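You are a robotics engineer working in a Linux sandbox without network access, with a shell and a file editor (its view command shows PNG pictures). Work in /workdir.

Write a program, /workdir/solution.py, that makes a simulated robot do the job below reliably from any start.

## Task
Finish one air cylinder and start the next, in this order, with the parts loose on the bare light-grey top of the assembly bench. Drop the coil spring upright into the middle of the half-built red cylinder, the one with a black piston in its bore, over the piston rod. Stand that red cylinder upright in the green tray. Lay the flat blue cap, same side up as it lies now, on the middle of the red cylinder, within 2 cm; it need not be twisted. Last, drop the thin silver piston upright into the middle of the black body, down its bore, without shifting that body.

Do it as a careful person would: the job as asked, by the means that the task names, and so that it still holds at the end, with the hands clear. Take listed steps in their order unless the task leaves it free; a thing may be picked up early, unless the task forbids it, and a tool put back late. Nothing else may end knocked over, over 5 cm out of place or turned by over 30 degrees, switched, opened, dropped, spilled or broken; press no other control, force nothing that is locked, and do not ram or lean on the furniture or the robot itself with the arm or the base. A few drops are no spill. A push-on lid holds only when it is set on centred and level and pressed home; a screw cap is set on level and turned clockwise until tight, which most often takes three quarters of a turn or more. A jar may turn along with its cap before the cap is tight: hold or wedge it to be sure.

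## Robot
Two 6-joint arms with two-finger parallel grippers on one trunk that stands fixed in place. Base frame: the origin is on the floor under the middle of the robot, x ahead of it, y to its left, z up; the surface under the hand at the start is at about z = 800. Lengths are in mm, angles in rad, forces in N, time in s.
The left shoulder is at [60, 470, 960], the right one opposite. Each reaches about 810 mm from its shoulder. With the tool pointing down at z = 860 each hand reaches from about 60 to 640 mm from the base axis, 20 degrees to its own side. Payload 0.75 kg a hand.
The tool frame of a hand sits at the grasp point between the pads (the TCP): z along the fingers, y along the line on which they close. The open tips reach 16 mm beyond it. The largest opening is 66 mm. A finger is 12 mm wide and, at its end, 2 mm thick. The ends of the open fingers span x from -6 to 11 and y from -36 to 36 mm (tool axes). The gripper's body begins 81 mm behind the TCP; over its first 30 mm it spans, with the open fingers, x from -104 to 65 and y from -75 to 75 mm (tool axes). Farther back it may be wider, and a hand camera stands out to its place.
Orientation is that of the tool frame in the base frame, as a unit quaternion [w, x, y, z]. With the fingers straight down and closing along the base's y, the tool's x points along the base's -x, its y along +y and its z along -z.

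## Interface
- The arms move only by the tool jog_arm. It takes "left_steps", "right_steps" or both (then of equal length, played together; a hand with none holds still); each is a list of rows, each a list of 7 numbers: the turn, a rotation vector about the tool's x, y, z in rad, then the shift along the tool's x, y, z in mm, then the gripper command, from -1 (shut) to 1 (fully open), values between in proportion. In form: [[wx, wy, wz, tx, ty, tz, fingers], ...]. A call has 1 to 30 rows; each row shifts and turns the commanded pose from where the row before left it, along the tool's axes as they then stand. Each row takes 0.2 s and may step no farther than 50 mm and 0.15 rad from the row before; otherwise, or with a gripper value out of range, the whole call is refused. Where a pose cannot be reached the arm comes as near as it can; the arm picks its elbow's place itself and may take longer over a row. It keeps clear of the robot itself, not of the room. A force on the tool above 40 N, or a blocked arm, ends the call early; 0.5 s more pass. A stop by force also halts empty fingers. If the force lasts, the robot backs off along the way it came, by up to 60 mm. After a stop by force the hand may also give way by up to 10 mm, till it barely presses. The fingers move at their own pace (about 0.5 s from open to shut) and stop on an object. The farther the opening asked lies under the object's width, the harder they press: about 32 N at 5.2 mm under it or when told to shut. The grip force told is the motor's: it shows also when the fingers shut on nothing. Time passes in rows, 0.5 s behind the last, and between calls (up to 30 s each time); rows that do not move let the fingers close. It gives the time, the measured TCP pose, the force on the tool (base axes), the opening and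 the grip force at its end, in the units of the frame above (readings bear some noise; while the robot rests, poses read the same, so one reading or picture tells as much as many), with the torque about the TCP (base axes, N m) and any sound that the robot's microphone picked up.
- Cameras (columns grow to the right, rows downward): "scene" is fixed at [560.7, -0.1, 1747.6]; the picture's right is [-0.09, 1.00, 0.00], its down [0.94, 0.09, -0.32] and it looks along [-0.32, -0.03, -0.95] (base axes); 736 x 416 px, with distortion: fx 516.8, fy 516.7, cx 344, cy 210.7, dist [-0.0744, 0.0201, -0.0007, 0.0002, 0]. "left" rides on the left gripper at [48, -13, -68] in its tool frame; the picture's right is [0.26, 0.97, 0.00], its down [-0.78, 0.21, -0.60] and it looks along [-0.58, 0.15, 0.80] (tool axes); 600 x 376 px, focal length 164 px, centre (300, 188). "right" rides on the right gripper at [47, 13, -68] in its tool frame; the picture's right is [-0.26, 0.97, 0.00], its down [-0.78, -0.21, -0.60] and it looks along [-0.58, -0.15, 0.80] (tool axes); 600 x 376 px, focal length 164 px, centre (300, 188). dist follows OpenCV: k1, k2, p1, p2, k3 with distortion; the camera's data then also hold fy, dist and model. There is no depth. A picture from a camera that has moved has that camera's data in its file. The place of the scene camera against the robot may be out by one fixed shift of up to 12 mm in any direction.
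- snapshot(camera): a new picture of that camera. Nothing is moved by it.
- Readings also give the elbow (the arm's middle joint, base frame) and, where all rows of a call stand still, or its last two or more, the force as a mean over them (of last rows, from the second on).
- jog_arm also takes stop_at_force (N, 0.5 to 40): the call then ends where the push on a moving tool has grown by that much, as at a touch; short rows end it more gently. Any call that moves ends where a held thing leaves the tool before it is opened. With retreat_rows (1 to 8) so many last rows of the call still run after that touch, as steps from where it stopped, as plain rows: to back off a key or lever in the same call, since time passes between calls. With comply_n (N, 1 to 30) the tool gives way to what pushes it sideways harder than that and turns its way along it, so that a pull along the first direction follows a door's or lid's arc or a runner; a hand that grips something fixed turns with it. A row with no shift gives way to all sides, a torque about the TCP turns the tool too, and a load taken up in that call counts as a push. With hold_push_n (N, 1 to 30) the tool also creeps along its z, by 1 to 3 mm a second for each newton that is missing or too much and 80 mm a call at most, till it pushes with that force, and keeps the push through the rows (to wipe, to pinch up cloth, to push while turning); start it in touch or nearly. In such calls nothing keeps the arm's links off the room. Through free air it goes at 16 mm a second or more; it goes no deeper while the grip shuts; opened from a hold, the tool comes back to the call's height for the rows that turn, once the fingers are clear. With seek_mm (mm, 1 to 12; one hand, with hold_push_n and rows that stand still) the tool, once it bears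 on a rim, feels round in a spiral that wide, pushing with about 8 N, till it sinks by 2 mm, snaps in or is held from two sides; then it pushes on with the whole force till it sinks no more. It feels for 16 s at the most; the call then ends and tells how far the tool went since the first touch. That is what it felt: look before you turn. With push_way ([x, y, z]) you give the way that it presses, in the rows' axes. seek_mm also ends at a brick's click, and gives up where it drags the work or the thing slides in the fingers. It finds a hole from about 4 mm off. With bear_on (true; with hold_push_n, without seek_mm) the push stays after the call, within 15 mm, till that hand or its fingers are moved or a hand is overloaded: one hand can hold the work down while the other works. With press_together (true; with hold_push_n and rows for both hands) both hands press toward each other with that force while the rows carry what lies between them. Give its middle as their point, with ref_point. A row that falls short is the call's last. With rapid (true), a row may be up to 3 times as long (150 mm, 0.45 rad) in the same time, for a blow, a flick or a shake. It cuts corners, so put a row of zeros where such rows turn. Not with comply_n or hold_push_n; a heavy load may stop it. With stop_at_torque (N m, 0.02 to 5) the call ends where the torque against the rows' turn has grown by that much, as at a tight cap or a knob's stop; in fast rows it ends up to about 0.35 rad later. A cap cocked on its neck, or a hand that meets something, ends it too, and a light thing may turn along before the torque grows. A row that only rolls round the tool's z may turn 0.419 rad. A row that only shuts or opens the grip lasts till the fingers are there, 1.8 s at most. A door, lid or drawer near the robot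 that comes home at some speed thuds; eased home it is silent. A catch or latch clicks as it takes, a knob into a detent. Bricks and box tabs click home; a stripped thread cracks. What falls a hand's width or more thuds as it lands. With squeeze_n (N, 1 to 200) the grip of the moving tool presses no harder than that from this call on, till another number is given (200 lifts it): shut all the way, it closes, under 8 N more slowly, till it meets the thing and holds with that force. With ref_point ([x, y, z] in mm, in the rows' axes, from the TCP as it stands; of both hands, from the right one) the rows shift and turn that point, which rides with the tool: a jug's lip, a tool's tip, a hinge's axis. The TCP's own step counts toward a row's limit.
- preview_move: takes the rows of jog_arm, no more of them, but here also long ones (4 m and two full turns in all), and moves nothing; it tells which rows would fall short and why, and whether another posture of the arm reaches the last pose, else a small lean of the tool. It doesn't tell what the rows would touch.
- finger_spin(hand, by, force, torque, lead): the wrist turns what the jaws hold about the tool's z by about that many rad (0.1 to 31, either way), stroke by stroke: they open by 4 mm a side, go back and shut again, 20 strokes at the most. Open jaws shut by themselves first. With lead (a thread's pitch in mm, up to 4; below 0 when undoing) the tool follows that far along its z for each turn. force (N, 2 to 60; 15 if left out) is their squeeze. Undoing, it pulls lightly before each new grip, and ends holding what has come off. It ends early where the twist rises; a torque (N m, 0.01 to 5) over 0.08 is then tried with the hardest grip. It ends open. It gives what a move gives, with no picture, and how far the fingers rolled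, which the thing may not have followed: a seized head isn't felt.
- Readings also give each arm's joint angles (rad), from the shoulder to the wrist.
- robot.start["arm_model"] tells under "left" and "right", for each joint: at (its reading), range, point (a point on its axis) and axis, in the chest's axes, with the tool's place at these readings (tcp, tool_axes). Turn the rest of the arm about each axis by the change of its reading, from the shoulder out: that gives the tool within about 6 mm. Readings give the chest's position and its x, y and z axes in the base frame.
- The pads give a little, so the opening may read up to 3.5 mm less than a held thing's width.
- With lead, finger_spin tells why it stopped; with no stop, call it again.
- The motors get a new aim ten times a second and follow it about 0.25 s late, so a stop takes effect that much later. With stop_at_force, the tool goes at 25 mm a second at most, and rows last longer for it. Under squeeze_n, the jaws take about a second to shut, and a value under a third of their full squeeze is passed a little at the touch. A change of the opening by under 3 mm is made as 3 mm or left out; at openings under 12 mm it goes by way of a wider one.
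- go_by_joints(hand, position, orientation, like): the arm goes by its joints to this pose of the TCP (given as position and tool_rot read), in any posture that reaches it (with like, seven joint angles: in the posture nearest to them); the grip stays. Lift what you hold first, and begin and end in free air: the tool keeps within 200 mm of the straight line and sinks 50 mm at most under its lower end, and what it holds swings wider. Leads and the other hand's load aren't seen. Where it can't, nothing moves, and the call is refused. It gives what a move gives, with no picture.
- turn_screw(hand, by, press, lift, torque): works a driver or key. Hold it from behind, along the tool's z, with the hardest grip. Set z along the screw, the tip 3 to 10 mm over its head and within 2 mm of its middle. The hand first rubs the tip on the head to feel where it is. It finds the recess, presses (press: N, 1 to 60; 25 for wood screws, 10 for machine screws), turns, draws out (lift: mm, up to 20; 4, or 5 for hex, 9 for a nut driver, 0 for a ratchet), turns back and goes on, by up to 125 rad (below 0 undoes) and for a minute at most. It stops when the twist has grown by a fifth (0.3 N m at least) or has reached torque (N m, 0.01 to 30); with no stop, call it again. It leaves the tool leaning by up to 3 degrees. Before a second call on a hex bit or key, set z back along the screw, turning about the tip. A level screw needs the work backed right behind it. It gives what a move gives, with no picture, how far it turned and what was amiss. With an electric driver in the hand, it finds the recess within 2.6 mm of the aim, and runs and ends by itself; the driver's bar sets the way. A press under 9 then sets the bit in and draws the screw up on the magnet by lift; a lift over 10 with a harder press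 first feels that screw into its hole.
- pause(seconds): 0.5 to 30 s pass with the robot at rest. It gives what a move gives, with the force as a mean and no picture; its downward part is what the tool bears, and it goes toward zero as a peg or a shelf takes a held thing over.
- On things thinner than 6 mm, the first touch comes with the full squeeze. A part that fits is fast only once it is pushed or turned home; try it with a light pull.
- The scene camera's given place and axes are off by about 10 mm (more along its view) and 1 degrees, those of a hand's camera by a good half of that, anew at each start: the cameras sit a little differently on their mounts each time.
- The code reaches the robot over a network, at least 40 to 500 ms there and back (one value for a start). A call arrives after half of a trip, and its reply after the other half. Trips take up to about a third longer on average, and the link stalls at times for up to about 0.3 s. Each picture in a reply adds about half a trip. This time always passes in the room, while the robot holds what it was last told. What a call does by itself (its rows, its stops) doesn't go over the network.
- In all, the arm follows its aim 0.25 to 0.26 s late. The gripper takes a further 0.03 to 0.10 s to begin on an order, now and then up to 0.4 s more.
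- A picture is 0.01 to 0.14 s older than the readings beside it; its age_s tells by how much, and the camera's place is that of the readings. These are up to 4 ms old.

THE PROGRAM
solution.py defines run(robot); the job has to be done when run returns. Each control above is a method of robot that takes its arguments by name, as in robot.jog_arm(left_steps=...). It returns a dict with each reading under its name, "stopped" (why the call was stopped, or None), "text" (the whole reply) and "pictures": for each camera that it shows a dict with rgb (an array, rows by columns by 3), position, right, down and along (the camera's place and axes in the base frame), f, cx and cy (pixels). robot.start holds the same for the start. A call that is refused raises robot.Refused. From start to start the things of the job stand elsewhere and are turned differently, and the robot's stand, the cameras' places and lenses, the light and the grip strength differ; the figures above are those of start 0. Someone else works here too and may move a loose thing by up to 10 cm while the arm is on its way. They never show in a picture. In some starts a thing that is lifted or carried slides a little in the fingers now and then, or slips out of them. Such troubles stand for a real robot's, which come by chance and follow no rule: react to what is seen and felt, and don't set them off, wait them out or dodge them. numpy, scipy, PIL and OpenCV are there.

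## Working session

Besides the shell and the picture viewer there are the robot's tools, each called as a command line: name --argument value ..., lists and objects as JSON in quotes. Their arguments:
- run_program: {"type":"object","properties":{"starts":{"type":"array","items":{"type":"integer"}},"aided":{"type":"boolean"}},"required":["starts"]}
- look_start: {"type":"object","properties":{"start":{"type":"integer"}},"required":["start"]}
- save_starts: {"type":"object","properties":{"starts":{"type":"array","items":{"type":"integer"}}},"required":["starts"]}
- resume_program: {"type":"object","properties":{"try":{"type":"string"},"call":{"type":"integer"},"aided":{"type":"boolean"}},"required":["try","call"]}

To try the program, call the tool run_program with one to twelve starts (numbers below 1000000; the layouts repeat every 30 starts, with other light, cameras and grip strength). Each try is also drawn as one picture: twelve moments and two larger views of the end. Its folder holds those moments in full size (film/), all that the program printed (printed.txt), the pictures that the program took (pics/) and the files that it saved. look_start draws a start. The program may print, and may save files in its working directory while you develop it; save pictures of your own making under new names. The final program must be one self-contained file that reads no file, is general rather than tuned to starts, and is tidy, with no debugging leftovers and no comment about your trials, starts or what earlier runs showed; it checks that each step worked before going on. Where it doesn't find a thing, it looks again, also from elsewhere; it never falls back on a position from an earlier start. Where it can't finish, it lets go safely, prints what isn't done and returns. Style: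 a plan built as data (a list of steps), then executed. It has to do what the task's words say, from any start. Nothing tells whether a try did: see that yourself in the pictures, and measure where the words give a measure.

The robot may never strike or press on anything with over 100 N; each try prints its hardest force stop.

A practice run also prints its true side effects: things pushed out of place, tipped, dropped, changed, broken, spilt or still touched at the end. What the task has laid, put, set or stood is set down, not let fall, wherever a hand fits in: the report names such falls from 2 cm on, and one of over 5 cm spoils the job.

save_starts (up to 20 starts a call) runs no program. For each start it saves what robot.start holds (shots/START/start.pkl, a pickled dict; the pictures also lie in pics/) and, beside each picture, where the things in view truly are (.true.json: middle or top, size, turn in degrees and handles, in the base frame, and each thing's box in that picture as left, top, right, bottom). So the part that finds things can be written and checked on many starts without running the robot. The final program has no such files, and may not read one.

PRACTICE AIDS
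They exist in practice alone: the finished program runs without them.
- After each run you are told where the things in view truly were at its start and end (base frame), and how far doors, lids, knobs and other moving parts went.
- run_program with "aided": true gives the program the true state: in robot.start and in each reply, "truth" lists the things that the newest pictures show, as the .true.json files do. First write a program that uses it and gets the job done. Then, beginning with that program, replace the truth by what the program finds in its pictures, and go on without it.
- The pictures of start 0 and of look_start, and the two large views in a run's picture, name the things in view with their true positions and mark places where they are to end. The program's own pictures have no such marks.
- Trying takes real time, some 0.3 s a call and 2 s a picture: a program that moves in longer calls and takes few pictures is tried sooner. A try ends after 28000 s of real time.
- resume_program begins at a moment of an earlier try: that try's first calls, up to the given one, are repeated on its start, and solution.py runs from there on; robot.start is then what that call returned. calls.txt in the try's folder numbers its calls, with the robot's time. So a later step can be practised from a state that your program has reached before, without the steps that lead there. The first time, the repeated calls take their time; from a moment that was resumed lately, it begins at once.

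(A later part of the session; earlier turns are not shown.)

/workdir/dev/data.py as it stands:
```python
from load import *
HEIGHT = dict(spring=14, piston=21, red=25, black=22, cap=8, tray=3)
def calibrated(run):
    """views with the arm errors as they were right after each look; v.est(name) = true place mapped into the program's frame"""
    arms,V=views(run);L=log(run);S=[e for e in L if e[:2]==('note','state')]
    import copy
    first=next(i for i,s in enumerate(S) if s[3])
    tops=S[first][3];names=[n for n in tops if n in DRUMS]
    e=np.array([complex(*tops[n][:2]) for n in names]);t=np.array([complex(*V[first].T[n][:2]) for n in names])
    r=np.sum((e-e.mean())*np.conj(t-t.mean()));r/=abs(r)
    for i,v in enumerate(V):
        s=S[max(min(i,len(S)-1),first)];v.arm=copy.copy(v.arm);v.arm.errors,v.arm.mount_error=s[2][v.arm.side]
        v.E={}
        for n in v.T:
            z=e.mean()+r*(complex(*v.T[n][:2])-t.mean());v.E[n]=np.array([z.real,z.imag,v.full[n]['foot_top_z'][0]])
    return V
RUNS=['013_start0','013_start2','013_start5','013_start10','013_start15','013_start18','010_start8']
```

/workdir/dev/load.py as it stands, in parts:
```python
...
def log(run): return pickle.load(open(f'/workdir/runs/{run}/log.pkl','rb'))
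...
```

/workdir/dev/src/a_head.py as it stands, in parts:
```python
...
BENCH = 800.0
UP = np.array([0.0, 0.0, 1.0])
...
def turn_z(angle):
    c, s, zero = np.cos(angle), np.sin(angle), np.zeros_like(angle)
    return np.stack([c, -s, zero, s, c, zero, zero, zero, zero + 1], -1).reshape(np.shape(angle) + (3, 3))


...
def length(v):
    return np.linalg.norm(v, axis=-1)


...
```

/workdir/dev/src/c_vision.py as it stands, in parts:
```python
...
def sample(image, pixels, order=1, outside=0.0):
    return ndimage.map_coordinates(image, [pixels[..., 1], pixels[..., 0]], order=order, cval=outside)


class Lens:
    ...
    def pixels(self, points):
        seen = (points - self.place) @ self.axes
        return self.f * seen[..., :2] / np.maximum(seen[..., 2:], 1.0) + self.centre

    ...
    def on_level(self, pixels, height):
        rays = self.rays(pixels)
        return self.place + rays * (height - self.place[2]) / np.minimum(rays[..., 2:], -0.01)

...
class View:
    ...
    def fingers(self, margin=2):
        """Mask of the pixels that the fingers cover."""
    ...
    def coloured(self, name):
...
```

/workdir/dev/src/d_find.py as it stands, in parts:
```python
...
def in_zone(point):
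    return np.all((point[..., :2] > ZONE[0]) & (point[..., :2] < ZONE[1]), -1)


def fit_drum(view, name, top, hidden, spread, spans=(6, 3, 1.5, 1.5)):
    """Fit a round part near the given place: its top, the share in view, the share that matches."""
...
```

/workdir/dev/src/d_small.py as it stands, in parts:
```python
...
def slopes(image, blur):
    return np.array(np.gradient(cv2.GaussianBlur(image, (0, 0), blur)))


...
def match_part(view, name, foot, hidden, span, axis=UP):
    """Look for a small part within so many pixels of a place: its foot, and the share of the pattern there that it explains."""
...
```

View /workdir/dev/a.png

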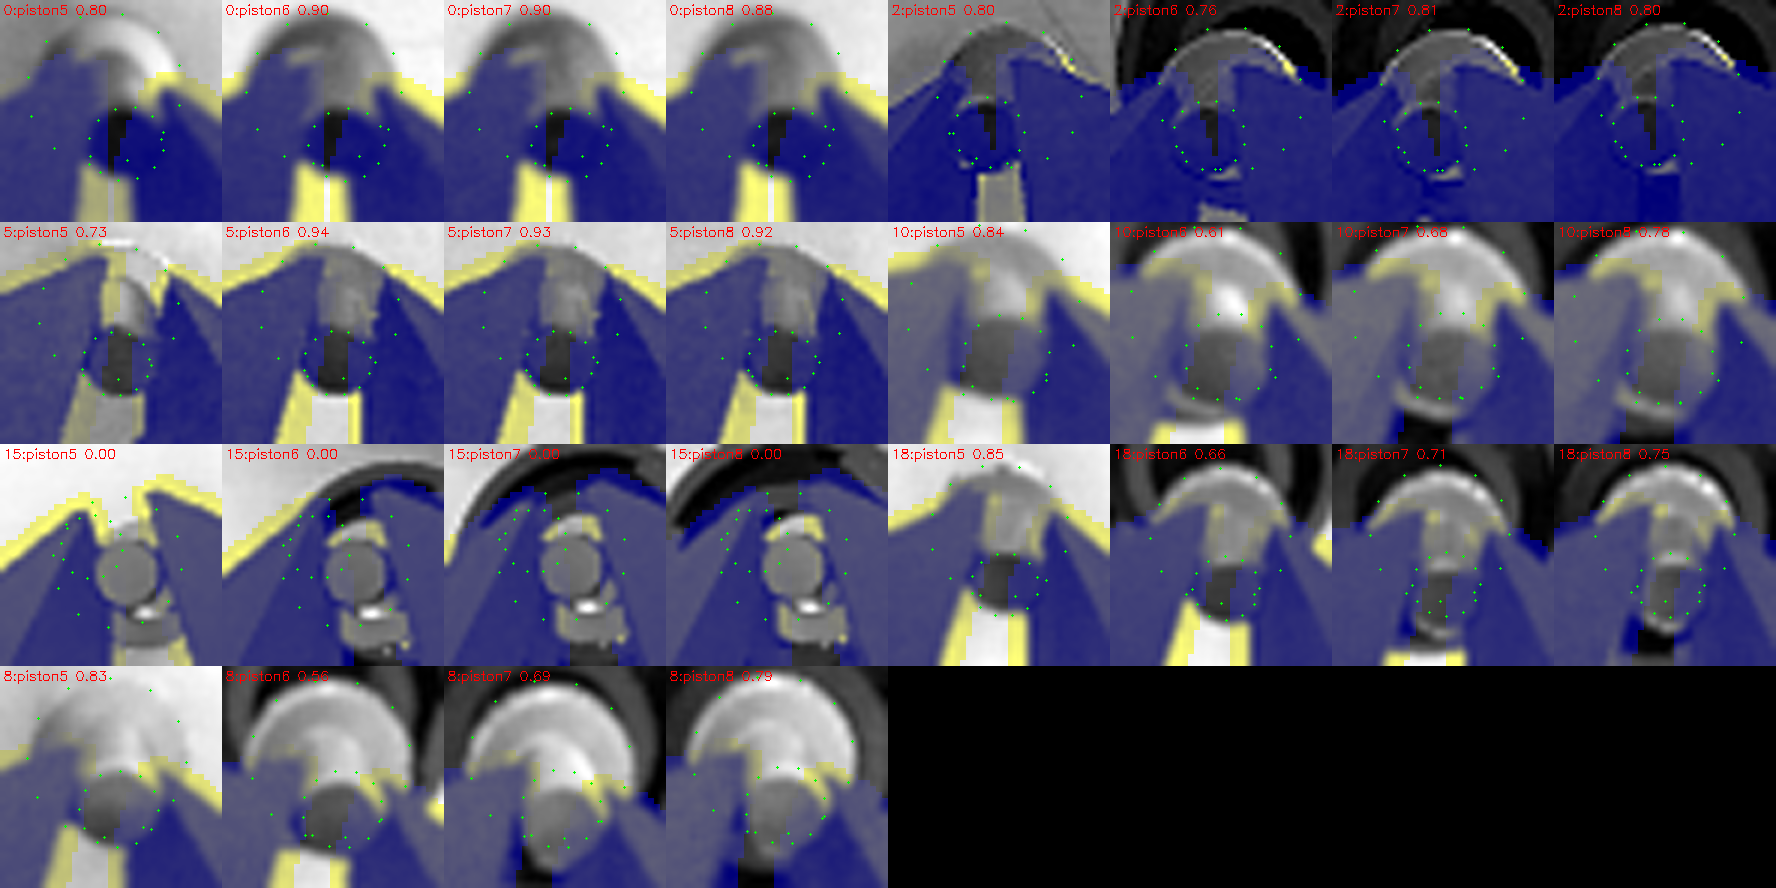

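```bash
cd /workdir/dev; cat > s5.py <<'EOF'
from data import *
def clutter(view, margin=3):
    mask = np.any([view.coloured(name) for name in ("red", "cap", "tray", "black")], 0).astype(np.uint8)
    mask = cv2.morphologyEx(mask, cv2.MORPH_OPEN, cv2.getStructuringElement(cv2.MORPH_ELLIPSE, (11, 11)))
    return cv2.dilate(mask, np.ones((2 * margin + 3,) * 2)) | view.fingers(margin)
def cands(view):
    lens,hidden=view.lens(),clutter(view)
    dy,dx=slopes(np.log(view.rgb.mean(2)+0.3),1.0)*(hidden==0)
    xx,xy,yy=(cv2.GaussianBlur(p,(0,0),3.5) for p in (dx*dx,dx*dy,dy*dy))
    e=np.sqrt(np.maximum((xx+yy)/2-np.hypot((xx-yy)/2,xy),0))
    px=np.argwhere((e==ndimage.maximum_filter(e,15))&(hidden==0)&(e>0.003))[:,::-1]
    P=lens.on_level(px,BENCH+6);out=[]
    for p,q in zip(px,P):
        if not in_zone(q) or length(q-lens.place)>400: continue
        ring=lens.pixels(q+32*turn_z(np.linspace(0,6.28,24))[...,0]);free=sample(hidden,ring,0,1)==0
        if free.mean()<0.4: continue
        iso=e[p[1],p[0]]/np.percentile(sample(e,ring)[free],70)
        if iso>2: out.append((q-6*UP,e[p[1],p[0]],iso,free.mean()))
    return out,hidden
for run in RUNS:
    V=[v for v in calibrated(run) if v.tag=='survey'];print(run);R={'spring':[],'piston':[],'x':[]}
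    for i,v in enumerate(V):
        C,h=cands(v)
        for q,e,iso,fr in C:
            (f1,s1),(f2,s2)=[match_part(v,n,q,h,7) for n in SMALL]
            k=next((n for n in SMALL if length((q-v.E[n])[:2])<22),'x')
            if k!='x' or max(s1,s2)>0.5: R[k].append(f'{i}:d{length(q-v.lens().place):.0f} e{e*1000:.0f} i{iso:.0f} {s1:.2f}/{s2:.2f}'+(f' @{q[0]:.0f},{q[1]:.0f}' if k=='x' else f' ±{length(((f1 if k=="spring" else f2)-v.E[k])[:2]):.0f}'))
    for k in R: print('  ',k,' | '.join(R[k]))
EOF
time python s5.py
```

```text
013_start0
   spring 1:d355 e44 i16 0.94/0.94 ±1 | 3:d276 e36 i15 0.74/0.70 ±0 | 4:d241 e33 i16 0.79/0.70 ±0 | 4:d233 e29 i14 0.78/0.71 ±0 | 8:d357 e31 i14 0.69/0.58 ±1 | 8:d337 e30 i6 0.51/0.61 ±5
   piston 0:d338 e18 i9 0.86/0.90 ±1 | 1:d367 e32 i12 0.90/0.93 ±0 | 2:d226 e21 i12 0.60/0.87 ±1 | 3:d269 e32 i16 0.63/0.82 ±0 | 5:d283 e18 i9 0.19/0.60 ±1 | 5:d273 e34 i19 0.22/0.63 ±2
   x 0:d370 e4 i2 0.54/0.57 @476,190 | 0:d376 e4 i2 0.73/0.75 @483,77 | 1:d404 e27 i4 0.40/0.54 @655,151 | 1:d401 e53 i7 0.47/0.54 @646,100 | 1:d374 e31 i7 0.61/0.69 @596,164 | 1:d373 e17 i4 0.43/0.54 @594,121 | 1:d381 e16 i3 0.40/0.50 @588,54 | 1:d341 e5 i2 0.66/0.77 @492,179 | 1:d345 e4 i2 0.44/0.51 @437,53 | 1:d382 e25 i10 0.82/0.84 @237,133 | 2:d266 e4 i2 0.54/0.58 @315,54 | 2:d306 e6 i3 0.46/0.54 @230,6 | 3:d277 e8 i5 0.39/0.53 @583,240 | 3:d229 e4 i2 0.56/0.62 @474,192 | 4:d323 e8 i4 0.50/0.50 @587,-167 | 4:d316 e18 i7 0.33/0.62 @607,181 | 4:d302 e5 i2 0.54/0.58 @484,-186 | 4:d291 e5 i2 0.53/0.59 @469,-173 | 4:d216 e5 i3 0.54/0.58 @443,55 | 4:d241 e4 i2 0.62/0.67 @323,40 | 5:d274 e5 i3 0.48/0.59 @415,-113 | 5:d210 e4 i2 0.57/0.60 @324,27 | 6:d237 e5 i2 0.47/0.55 @231,-387 | 7:d289 e5 i2 0.59/0.63 @343,-189 | 7:d307 e6 i4 0.41/0.62 @237,-249 | 8:d293 e5 i2 0.58/0.62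 @476,13 | 8:d297 e6 i3 0.56/0.57 @450,23
013_start2
   spring 4:d334 e40 i13 0.60/0.49 ±0 | 4:d322 e37 i10 0.59/0.47 ±1 | 7:d337 e40 i8 0.70/0.56 ±0 | 7:d321 e52 i10 0.60/0.53 ±3 | 8:d251 e44 i13 0.73/0.59 ±0 | 8:d244 e61 i18 0.45/0.46 ±3
   piston 0:d351 e22 i10 0.67/0.89 ±1 | 1:d350 e21 i9 0.75/0.93 ±1 | 2:d310 e49 i23 0.25/0.87 ±2 | 2:d300 e55 i24 0.25/0.90 ±1 | 4:d218 e27 i13 0.72/0.88 ±1 | 5:d227 e40 i19 0.48/0.75 ±2 | 9:d329 e23 i9 0.29/0.65 ±3 | 9:d314 e37 i14 0.39/0.72 ±3
   x 1:d383 e45 i4 0.54/0.71 @596,113 | 1:d392 e108 i7 0.60/0.74 @525,-42 | 1:d381 e28 i10 0.69/0.77 @236,134 | 2:d306 e5 i2 0.45/0.57 @235,27 | 3:d306 e19 i9 0.30/0.53 @582,139 | 3:d344 e10 i4 0.71/0.67 @487,-15 | 4:d303 e11 i3 0.26/0.58 @584,-55 | 4:d275 e37 i13 0.90/0.91 @535,-55 | 4:d268 e39 i12 0.56/0.67 @521,-54 | 4:d342 e4 i2 0.58/0.57 @461,-217 | 4:d246 e6 i3 0.67/0.76 @502,-4 | 4:d244 e9 i3 0.73/0.79 @487,-25 | 4:d290 e9 i4 0.65/0.73 @443,-147 | 5:d325 e5 i2 0.56/0.63 @457,-129 | 5:d329 e7 i4 0.63/0.61 @442,-151 | 5:d393 e4 i2 0.54/0.53 @466,-233 | 6:d335 e6 i2 0.52/0.64 @468,-207 | 6:d347 e13 i5 0.50/0.61 @439,-158 | 7:d292 e8 i4 0.75/0.73 @443,-543 | 7:d262 e6 i2 0.63/0.69 @465,-476 | 7:d392 e11 i3 0.38/0.53 @663,-195 | 7:d253 e6 i2 0.62/0.72 @476,-441 | 7:d255 e14 i6 0.77/0.84 @507,-354 | 7:d267 e6 i2 0.61/0.65 @465,-246 | 7:d291 e7 i3 0.35/0.51 @241,-269 | 8:d296 e18 i7 0.54/0.52 @508,-351 | 8:d229 e8 i2 0.75/0.78 @463,-217 | 8:d274 e8 i3 0.64/0.73 @486,-28 | 9:d330 e11 i4 0.51/0.53 @485,-25 | 9:d346 e5 i2 0.40/0.59 @496,-6
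013_start5
   spring 0:d357 e54 i14 0.93/0.93 ±1 | 1:d369 e51 i12 0.95/0.93 ±1 | 2:d325 e41 i11 0.69/0.55 ±0 | 2:d313 e42 i17 0.51/0.49 ±3 | 4:d248 e55 i18 0.87/0.84 ±1 | 5:d222 e44 i17 0.90/0.85 ±0 | 9:d296 e41 i13 0.71/0.69 ±0 | 9:d305 e37 i14 0.71/0.70 ±0
   piston 0:d400 e38 i10 0.51/0.93 ±1 | 2:d392 e35 i13 0.47/0.79 ±0 | 9:d248 e24 i7 0.53/0.83 ±0
   x 0:d351 e7 i3 0.62/0.75 @389,163 | 0:d378 e5 i2 0.70/0.73 @384,-11 | 1:d386 e26 i4 0.74/0.87 @596,165 | 1:d390 e22 i5 0.40/0.54 @586,47 | 1:d346 e6 i2 0.69/0.74 @438,163 | 1:d347 e6 i2 0.78/0.77 @396,171 | 1:d394 e31 i9 0.73/0.77 @232,127 | 2:d298 e68 i8 0.50/0.65 @438,127 | 2:d291 e52 i3 0.42/0.58 @435,140 | 2:d298 e39 i14 0.52/0.61 @423,114 | 2:d290 e34 i9 0.42/0.59 @409,119 | 2:d266 e6 i2 0.54/0.57 @386,160 | 3:d381 e37 i17 0.18/0.55 @642,63 | 3:d363 e6 i2 0.66/0.70 @385,-15 | 4:d339 e8 i3 0.22/0.51 @583,-134 | 5:d258 e6 i2 0.46/0.58 @393,167 | 5:d246 e5 i2 0.53/0.56 @378,148 | 5:d243 e5 i2 0.54/0.61 @381,-9 | 5:d233 e7 i2 0.53/0.58 @326,-14 | 6:d233 e7 i2 0.78/0.79 @329,-342 | 6:d403 e6 i2 0.54/0.61 @324,-31 | 7:d308 e24 i3 0.43/0.75 @612,-299 | 7:d395 e8 i2 0.37/0.53 @659,-148 | 8:d370 e5 i2 0.57/0.67 @442,140 | 8:d371 e5 i2 0.53/0.65 @383,137 | 9:d281 e8 i3 0.62/0.57 @331,-336 | 9:d363 e6 i2 0.50/0.51 @390,115 | 9:d378 e7 i3 0.53/0.61 @383,136
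013_start10
   spring 0:d357 e42 i15 0.97/0.93 ±1 | 1:d349 e42 i14 0.96/0.97 ±1 | 2:d358 e39 i22 0.69/0.55 ±1 | 2:d347 e33 i21 0.57/0.39 ±3 | 4:d217 e44 i29 0.94/0.94 ±0 | 5:d238 e37 i23 0.80/0.66 ±2 | 5:d232 e35 i23 0.79/0.63 ±2 | 8:d283 e41 i16 0.82/0.71 ±1 | 9:d295 e36 i21 0.70/0.56 ±1 | 9:d286 e34 i21 0.70/0.53 ±1
   piston 0:d345 e28 i17 0.78/0.94 ±1 | 1:d339 e19 i11 0.87/0.94 ±0 | 2:d259 e51 i31 0.36/0.93 ±1 | 3:d242 e34 i20 0.62/0.91 ±1 | 4:d246 e53 i27 0.38/0.90 ±1 | 5:d249 e22 i17 0.35/0.60 ±1 | 5:d246 e21 i15 0.30/0.40 ±8 | 8:d394 e29 i12 0.35/0.74 ±1
   x 0:d393 e7 i3 0.64/0.67 @455,-28 | 0:d342 e5 i3 0.62/0.70 @396,106 | 0:d349 e7 i3 0.41/0.50 @227,205 | 1:d382 e44 i8 0.79/0.86 @607,170 | 1:d385 e12 i5 0.49/0.58 @601,52 | 1:d377 e4 i2 0.51/0.60 @508,-26 | 1:d368 e5 i3 0.64/0.64 @457,-26 | 1:d333 e5 i3 0.63/0.68 @453,122 | 1:d333 e5 i3 0.67/0.71 @400,116 | 1:d378 e29 i13 0.70/0.77 @241,130 | 2:d297 e6 i3 0.51/0.55 @398,115 | 2:d231 e6 i3 0.46/0.52 @238,308 | 3:d371 e26 i16 0.38/0.51 @656,108 | 3:d287 e18 i9 0.41/0.67 @552,410 | 3:d298 e14 i5 0.43/0.54 @592,192 | 3:d390 e4 i2 0.46/0.52 @505,-22 | 3:d278 e5 i3 0.58/0.70 @453,124 | 3:d287 e5 i3 0.58/0.70 @455,109 | 3:d392 e5 i3 0.52/0.58 @453,-34 | 4:d307 e19 i5 0.39/0.68 @618,184 | 4:d401 e4 i3 0.52/0.54 @506,-253 | 4:d354 e3 i2 0.43/0.59 @500,-197 | 4:d317 e6 i4 0.50/0.53 @506,-145 | 4:d248 e4 i2 0.43/0.58 @504,-26 | 4:d308 e7 i5 0.67/0.77 @437,-147 | 4:d243 e6 i3 0.64/0.71 @455,-39 | 4:d306 e7 i4 0.74/0.75 @421,-145 | 4:d314 e8 i5 0.77/0.74 @400,-156 | 5:d281 e5 i3 0.51/0.52 @453,-44 | 5:d228 e4 i2 0.53/0.56 @398,107 | 5:d327 e11 i8 0.62/0.72 @396,-161 | 6:d352 e6 i5 0.67/0.66 @500,-166 | 6:d389 e6 i3 0.52/0.53 @455,-73 | 6:d264 e3 i3 0.37/0.57 @246,-452 | 7:d317 e24 i2 0.42/0.76 @629,-290 | 7:d252 e4 i2 0.60/0.64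 @511,-366 | 7:d254 e4 i3 0.64/0.73 @504,-286 | 7:d291 e5 i2 0.64/0.74 @499,-188 | 7:d308 e4 i3 0.59/0.58 @504,-160 | 7:d351 e5 i3 0.55/0.57 @479,-87 | 7:d305 e4 i2 0.41/0.53 @251,-248 | 8:d329 e4 i3 0.66/0.64 @512,-358 | 8:d281 e3 i2 0.51/0.60 @510,-280 | 8:d238 e8 i6 0.72/0.75 @506,-152 | 8:d236 e4 i2 0.59/0.65 @481,-83 | 8:d334 e4 i3 0.55/0.58 @459,113 | 8:d243 e5 i4 0.66/0.74 @455,-43 | 8:d226 e4 i3 0.48/0.52 @436,-145 | 8:d326 e5 i3 0.58/0.65 @398,101 | 9:d242 e4 i4 0.70/0.67 @410,-149 | 9:d238 e6 i5 0.75/0.78 @394,-174 | 9:d238 e8 i6 0.75/0.77 @398,-160 | 9:d278 e7 i4 0.51/0.54 @453,-46 | 9:d241 e5 i3 0.44/0.66 @246,-220 | 9:d339 e6 i3 0.47/0.58 @398,106 | 9:d251 e6 i4 0.42/0.63 @241,-31
013_start15
   spring 7:d290 e46 i20 0.76/0.63 ±1 | 7:d281 e36 i14 0.76/0.56 ±1 | 8:d299 e47 i34 0.58/0.42 ±1 | 8:d292 e36 i26 0.53/0.34 ±0
   piston 4:d329 e21 i9 0.53/0.75 ±1 | 4:d313 e23 i11 0.39/0.76 ±1 | 5:d372 e26 i12 0.39/0.50 ±17 | 5:d353 e27 i12 0.30/0.76 ±1 | 6:d356 e19 i17 0.36/0.55 ±3 | 6:d339 e29 i21 0.40/0.67 ±1 | 7:d310 e24 i13 0.54/0.86 ±1 | 7:d324 e25 i13 0.53/0.86 ±1 | 8:d239 e32 i22 0.40/0.61 ±0
   x 1:d387 e48 i6 0.56/0.69 @599,114 | 1:d385 e27 i9 0.68/0.74 @235,138 | 3:d319 e16 i6 0.60/0.70 @521,407 | 3:d334 e5 i2 0.57/0.60 @517,38 | 4:d258 e5 i2 0.62/0.65 @517,33 | 4:d375 e8 i3 0.60/0.61 @445,-250 | 6:d295 e4 i3 0.48/0.54 @447,-277 | 6:d299 e7 i5 0.53/0.58 @444,-257 | 6:d239 e3 i3 0.60/0.64 @308,-349 | 6:d240 e4 i3 0.74/0.77 @289,-341 | 6:d254 e3 i3 0.46/0.64 @237,-422 | 6:d243 e4 i3 0.71/0.73 @276,-319 | 7:d301 e7 i3 0.56/0.68 @565,-395 | 7:d403 e24 i6 0.34/0.50 @664,-194 | 7:d347 e4 i2 0.48/0.53 @573,-194 | 7:d260 e5 i3 0.65/0.71 @451,-287 | 7:d266 e5 i3 0.57/0.65 @442,-260 | 7:d274 e6 i3 0.58/0.71 @449,-245 | 7:d251 e4 i3 0.56/0.59 @315,-347 | 8:d302 e11 i7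 0.20/0.52 @587,-109 | 8:d312 e5 i3 0.53/0.55 @521,5 | 8:d324 e4 i3 0.52/0.55 @516,29 | 8:d257 e4 i3 0.47/0.52 @491,-236 | 8:d250 e4 i2 0.57/0.62 @473,-229 | 8:d250 e6 i3 0.59/0.70 @448,-250 | 9:d256 e4 i2 0.51/0.63 @314,-290 | 9:d263 e4 i3 0.64/0.66 @280,-306 | 9:d249 e4 i3 0.33/0.60 @229,-253
013_start18
   spring 1:d393 e45 i19 0.85/0.77 ±0 | 1:d384 e41 i23 0.86/0.75 ±1 | 3:d275 e38 i29 0.84/0.70 ±1 | 3:d268 e37 i29 0.84/0.68 ±1 | 4:d296 e38 i30 0.51/0.37 ±1 | 4:d287 e30 i26 0.33/0.30 ±5
   piston 0:d361 e27 i21 0.59/0.88 ±1 | 1:d343 e21 i14 0.83/0.95 ±0 | 2:d337 e27 i14 0.57/0.80 ±2 | 4:d226 e24 i18 0.59/0.89 ±1 | 5:d228 e34 i28 0.50/0.76 ±1 | 8:d325 e28 i15 0.41/0.78 ±0 | 9:d334 e41 i17 0.30/0.83 ±1 | 9:d346 e44 i21 0.35/0.83 ±1
   x 0:d376 e6 i4 0.49/0.58 @478,199 | 0:d377 e6 i4 0.49/0.58 @485,182 | 0:d384 e6 i4 0.66/0.67 @492,94 | 0:d350 e6 i3 0.43/0.55 @272,220 | 1:d347 e5 i2 0.64/0.70 @503,163 | 1:d346 e4 i2 0.64/0.70 @475,203 | 1:d344 e5 i2 0.62/0.70 @482,173 | 1:d350 e6 i3 0.73/0.77 @493,91 | 1:d400 e4 i2 0.47/0.52 @430,-60 | 2:d366 e3 i2 0.38/0.50 @543,106 | 2:d287 e4 i2 0.59/0.62 @475,200 | 2:d298 e4 i2 0.52/0.61 @481,178 | 2:d350 e8 i4 0.60/0.59 @492,94 | 2:d255 e22 i15 0.36/0.54 @292,398 | 3:d275 e5 i3 0.30/0.53 @578,401 | 3:d304 e5 i4 0.54/0.48 @446,514 | 3:d320 e21 i11 0.49/0.54 @635,187 | 3:d262 e5 i2 0.58/0.66 @525,213 | 3:d327 e4 i3 0.57/0.65 @548,103 | 3:d258 e4 i2 0.62/0.64 @477,201 | 4:d239 e3 i2 0.51/0.58 @528,174 | 4:d232 e5 i3 0.62/0.68 @508,162 | 4:d226 e4 i2 0.59/0.66 @512,112 | 4:d352 e4 i2 0.49/0.59 @537,-161 | 4:d227 e4 i2 0.49/0.52 @498,69 | 4:d224 e5 i3 0.60/0.67 @494,91 | 4:d333 e3 i2 0.60/0.61 @516,-139 | 4:d289 e4 i2 0.52/0.59 @442,-78 | 5:d254 e5 i5 0.45/0.54 @491,89 | 5:d234 e4 i3 0.43/0.63 @286,163 | 5:d327 e6 i4 0.60/0.58 @386,-135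 | 6:d279 e3 i3 0.54/0.58 @480,-256 | 6:d249 e3 i2 0.41/0.62 @282,-429 | 6:d363 e4 i2 0.49/0.54 @398,-76 | 7:d319 e34 i2 0.39/0.70 @666,-294 | 7:d250 e3 i3 0.63/0.65 @536,-301 | 7:d292 e3 i2 0.35/0.53 @286,-282 | 8:d298 e5 i3 0.57/0.61 @521,50 | 8:d318 e4 i3 0.55/0.61 @493,85 | 8:d384 e4 i2 0.45/0.57 @480,170 | 8:d238 e5 i2 0.52/0.56 @411,-66 | 9:d240 e7 i4 0.68/0.72 @439,-81 | 9:d216 e8 i5 0.69/0.75 @386,-138 | 9:d238 e5 i4 0.29/0.65 @287,-230 | 9:d232 e4 i2 0.66/0.68 @397,-70 | 9:d231 e4 i2 0.70/0.75 @382,-65 | 9:d251 e6 i3 0.37/0.63 @279,-43
010_start8
   spring 0:d392 e36 i14 0.89/0.84 ±1 | 0:d383 e36 i14 0.89/0.85 ±0 | 1:d361 e42 i12 0.95/0.94 ±0 | 3:d234 e44 i24 0.93/0.92 ±0 | 8:d314 e37 i21 0.70/0.64 ±0 | 8:d302 e42 i21 0.69/0.57 ±0 | 9:d360 e57 i27 0.27/0.29 ±5 | 9:d344 e45 i23 0.37/0.24 ±4
   piston 0:d336 e18 i13 0.75/0.91 ±1 | 1:d369 e18 i9 0.87/0.91 ±1 | 2:d229 e25 i16 0.59/0.90 ±1 | 3:d288 e26 i11 0.63/0.74 ±0 | 4:d335 e24 i9 0.43/0.74 ±1 | 5:d278 e26 i17 0.29/0.74 ±1 | 5:d270 e28 i20 0.26/0.74 ±1
   x 0:d379 e4 i2 0.42/0.52 @491,210 | 0:d400 e14 i6 0.58/0.82 @404,352 | 0:d354 e4 i2 0.55/0.57 @430,92 | 0:d400 e7 i3 0.66/0.68 @442,-41 | 0:d341 e6 i3 0.67/0.72 @398,131 | 0:d391 e11 i3 0.71/0.77 @343,351 | 0:d339 e7 i2 0.50/0.52 @318,215 | 0:d396 e3 i2 0.55/0.58 @329,-71 | 0:d345 e38 i15 0.53/0.60 @239,200 | 1:d393 e9 i4 0.56/0.63 @597,270 | 1:d370 e47 i18 0.41/0.58 @580,206 | 1:d331 e5 i2 0.69/0.72 @445,153 | 1:d376 e7 i2 0.66/0.73 @446,-34 | 1:d340 e8 i4 0.57/0.56 @422,221 | 1:d332 e5 i3 0.69/0.72 @400,141 | 1:d383 e20 i9 0.46/0.54 @240,199 | 1:d384 e19 i2 0.74/0.80 @231,130 | 2:d247 e5 i3 0.54/0.57 @400,133 | 2:d256 e4 i3 0.67/0.69 @314,-58 | 2:d403 e14 i5 0.36/0.61 @355,406 | 2:d259 e7 i5 0.38/0.52 @325,206 | 2:d258 e6 i4 0.63/0.70 @284,-60 | 2:d267 e6 i3 0.70/0.72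 @275,-76 | 2:d257 e5 i3 0.50/0.68 @231,-37 | 3:d299 e26 i6 0.37/0.69 @593,208 | 3:d307 e7 i4 0.69/0.70 @503,-124 | 3:d321 e4 i2 0.52/0.57 @471,-153 | 3:d252 e6 i3 0.64/0.72 @443,-43 | 3:d345 e3 i2 0.47/0.55 @432,-186 | 3:d231 e4 i3 0.56/0.62 @395,129 | 4:d317 e9 i4 0.15/0.64 @644,66 | 4:d231 e5 i3 0.67/0.71 @504,-125 | 4:d236 e4 i2 0.63/0.65 @467,-158 | 4:d213 e4 i3 0.62/0.66 @442,-46 | 4:d310 e5 i4 0.70/0.71 @356,-265 | 4:d249 e3 i2 0.62/0.66 @323,-101 | 4:d247 e5 i3 0.63/0.65 @320,-64 | 5:d331 e24 i16 0.31/0.61 @333,200 | 5:d210 e3 i2 0.52/0.56 @329,-76 | 5:d208 e3 i2 0.51/0.57 @320,-65 | 5:d299 e9 i5 0.63/0.65 @355,-264 | 5:d213 e3 i2 0.61/0.64 @276,-99 | 6:d260 e4 i2 0.46/0.64 @378,-241 | 6:d242 e7 i4 0.64/0.68 @354,-271 | 6:d232 e9 i4 0.46/0.62 @235,-380 | 6:d318 e4 i2 0.59/0.60 @300,-118 | 7:d225 e4 i3 0.54/0.57 @426,-338 | 8:d339 e22 i7 0.35/0.69 @603,-8 | 8:d239 e5 i3 0.60/0.65 @503,-128 | 8:d253 e4 i2 0.62/0.64 @483,-84 | 8:d397 e4 i2 0.50/0.54 @457,124 | 8:d233 e6 i3 0.62/0.66 @360,-259 | 8:d264 e4 i3 0.62/0.65 @319,-108 | 9:d240 e4 i2 0.46/0.56 @409,-220 | 9:d225 e8 i5 0.57/0.64 @356,-264 | 9:d302 e6 i3 0.51/0.53 @440,-50
real	0m20.035s
user	0m39.028s
sys	0m0.545s
```

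```bash
cd /workdir/dev; cat > s6.py <<'EOF'
from data import *
np.set_printoptions(precision=0)
for n,d,dz in (('spring','red',-3),('piston','black',1.5)):
  for run in RUNS:
    V=calibrated(run);k=[i for i,v in enumerate(V) if v.tag==n+'0'][0]
    row=[]
    for v in (V[k-1],[v for v in V if v.tag==n+'A'][0]):
        top,vis,m=fit_drum(v,d,v.E[d]+HEIGHT[d]*UP,v.fingers(),(30,30,30));L=v.lens();g=v.rgb[...,1]
        P=np.array([sample(g,L.pixels(top+dz*UP+r*turn_z(np.linspace(0,6.28,36))[...,0])) for r in np.arange(0.8,10,1)])
        row.append(' '.join('%3d'%x for x in np.median(P,1)*255))
    print(n,run[9:].ljust(2),' || '.join(row))
EOF
python s6.py
```

```text
spring 0   29  30  26  15   3   1   2   3   2   5 ||  30  27  24  19  15  20  13  15   4   5
spring 2   36  34  34  18   7   4   5   5   5   6 ||  16  13  14   9  18  14  12   8   9   4
spring 5   43  44  42  15   3   4   5   8   4   3 ||  28  29  28  18   6  16  42  17   2   3
spring 10  39  39  37  21   4   2   3   3   3   5 ||  18  18  17  13   1   6  20   7   3   3
spring 15  40  40  38  26  10   4   5   4   5   4 ||  40  40  37  19  17  37  39  37  12   7
spring 18  33  32  29  15   2   1   2   4   3   5 ||  30  31  27  19  19  26  23  15   6   7
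spring 8   42  41  39  18   6   4   5   6   6   5 ||  33  33  31  14   1  15  35  12   5   1
piston 0    2   0   1   1   1   1   4  12  30  43 ||   1   1   1   2   3   4   4  11  29  37
piston 2   10  10   8   6   5   5   4   3  19  37 ||  87  87  86  41  13  17  12  11  17  32
piston 5    1   0   1   1   2   2   3   4  19  34 ||   1   2   2   2   3   3   3   3  18  36
piston 10   6   4   4   3   2   2   4   8  27  38 || 102 103  98  72  39  30  27  22  31  41
piston 15   1   2   3   5   5   5   4   6  29  46 || 107 108 105  64  26  21  22  17  26  39
piston 18   4   3   2   2   2   3   3   5  21  32 ||  89  89  86  61  31  14  14  16  26  33
piston 8    6   6   5   4   3   4   4   7  27  42 ||  94  94  87  55  24  19  21  21  30  36
```

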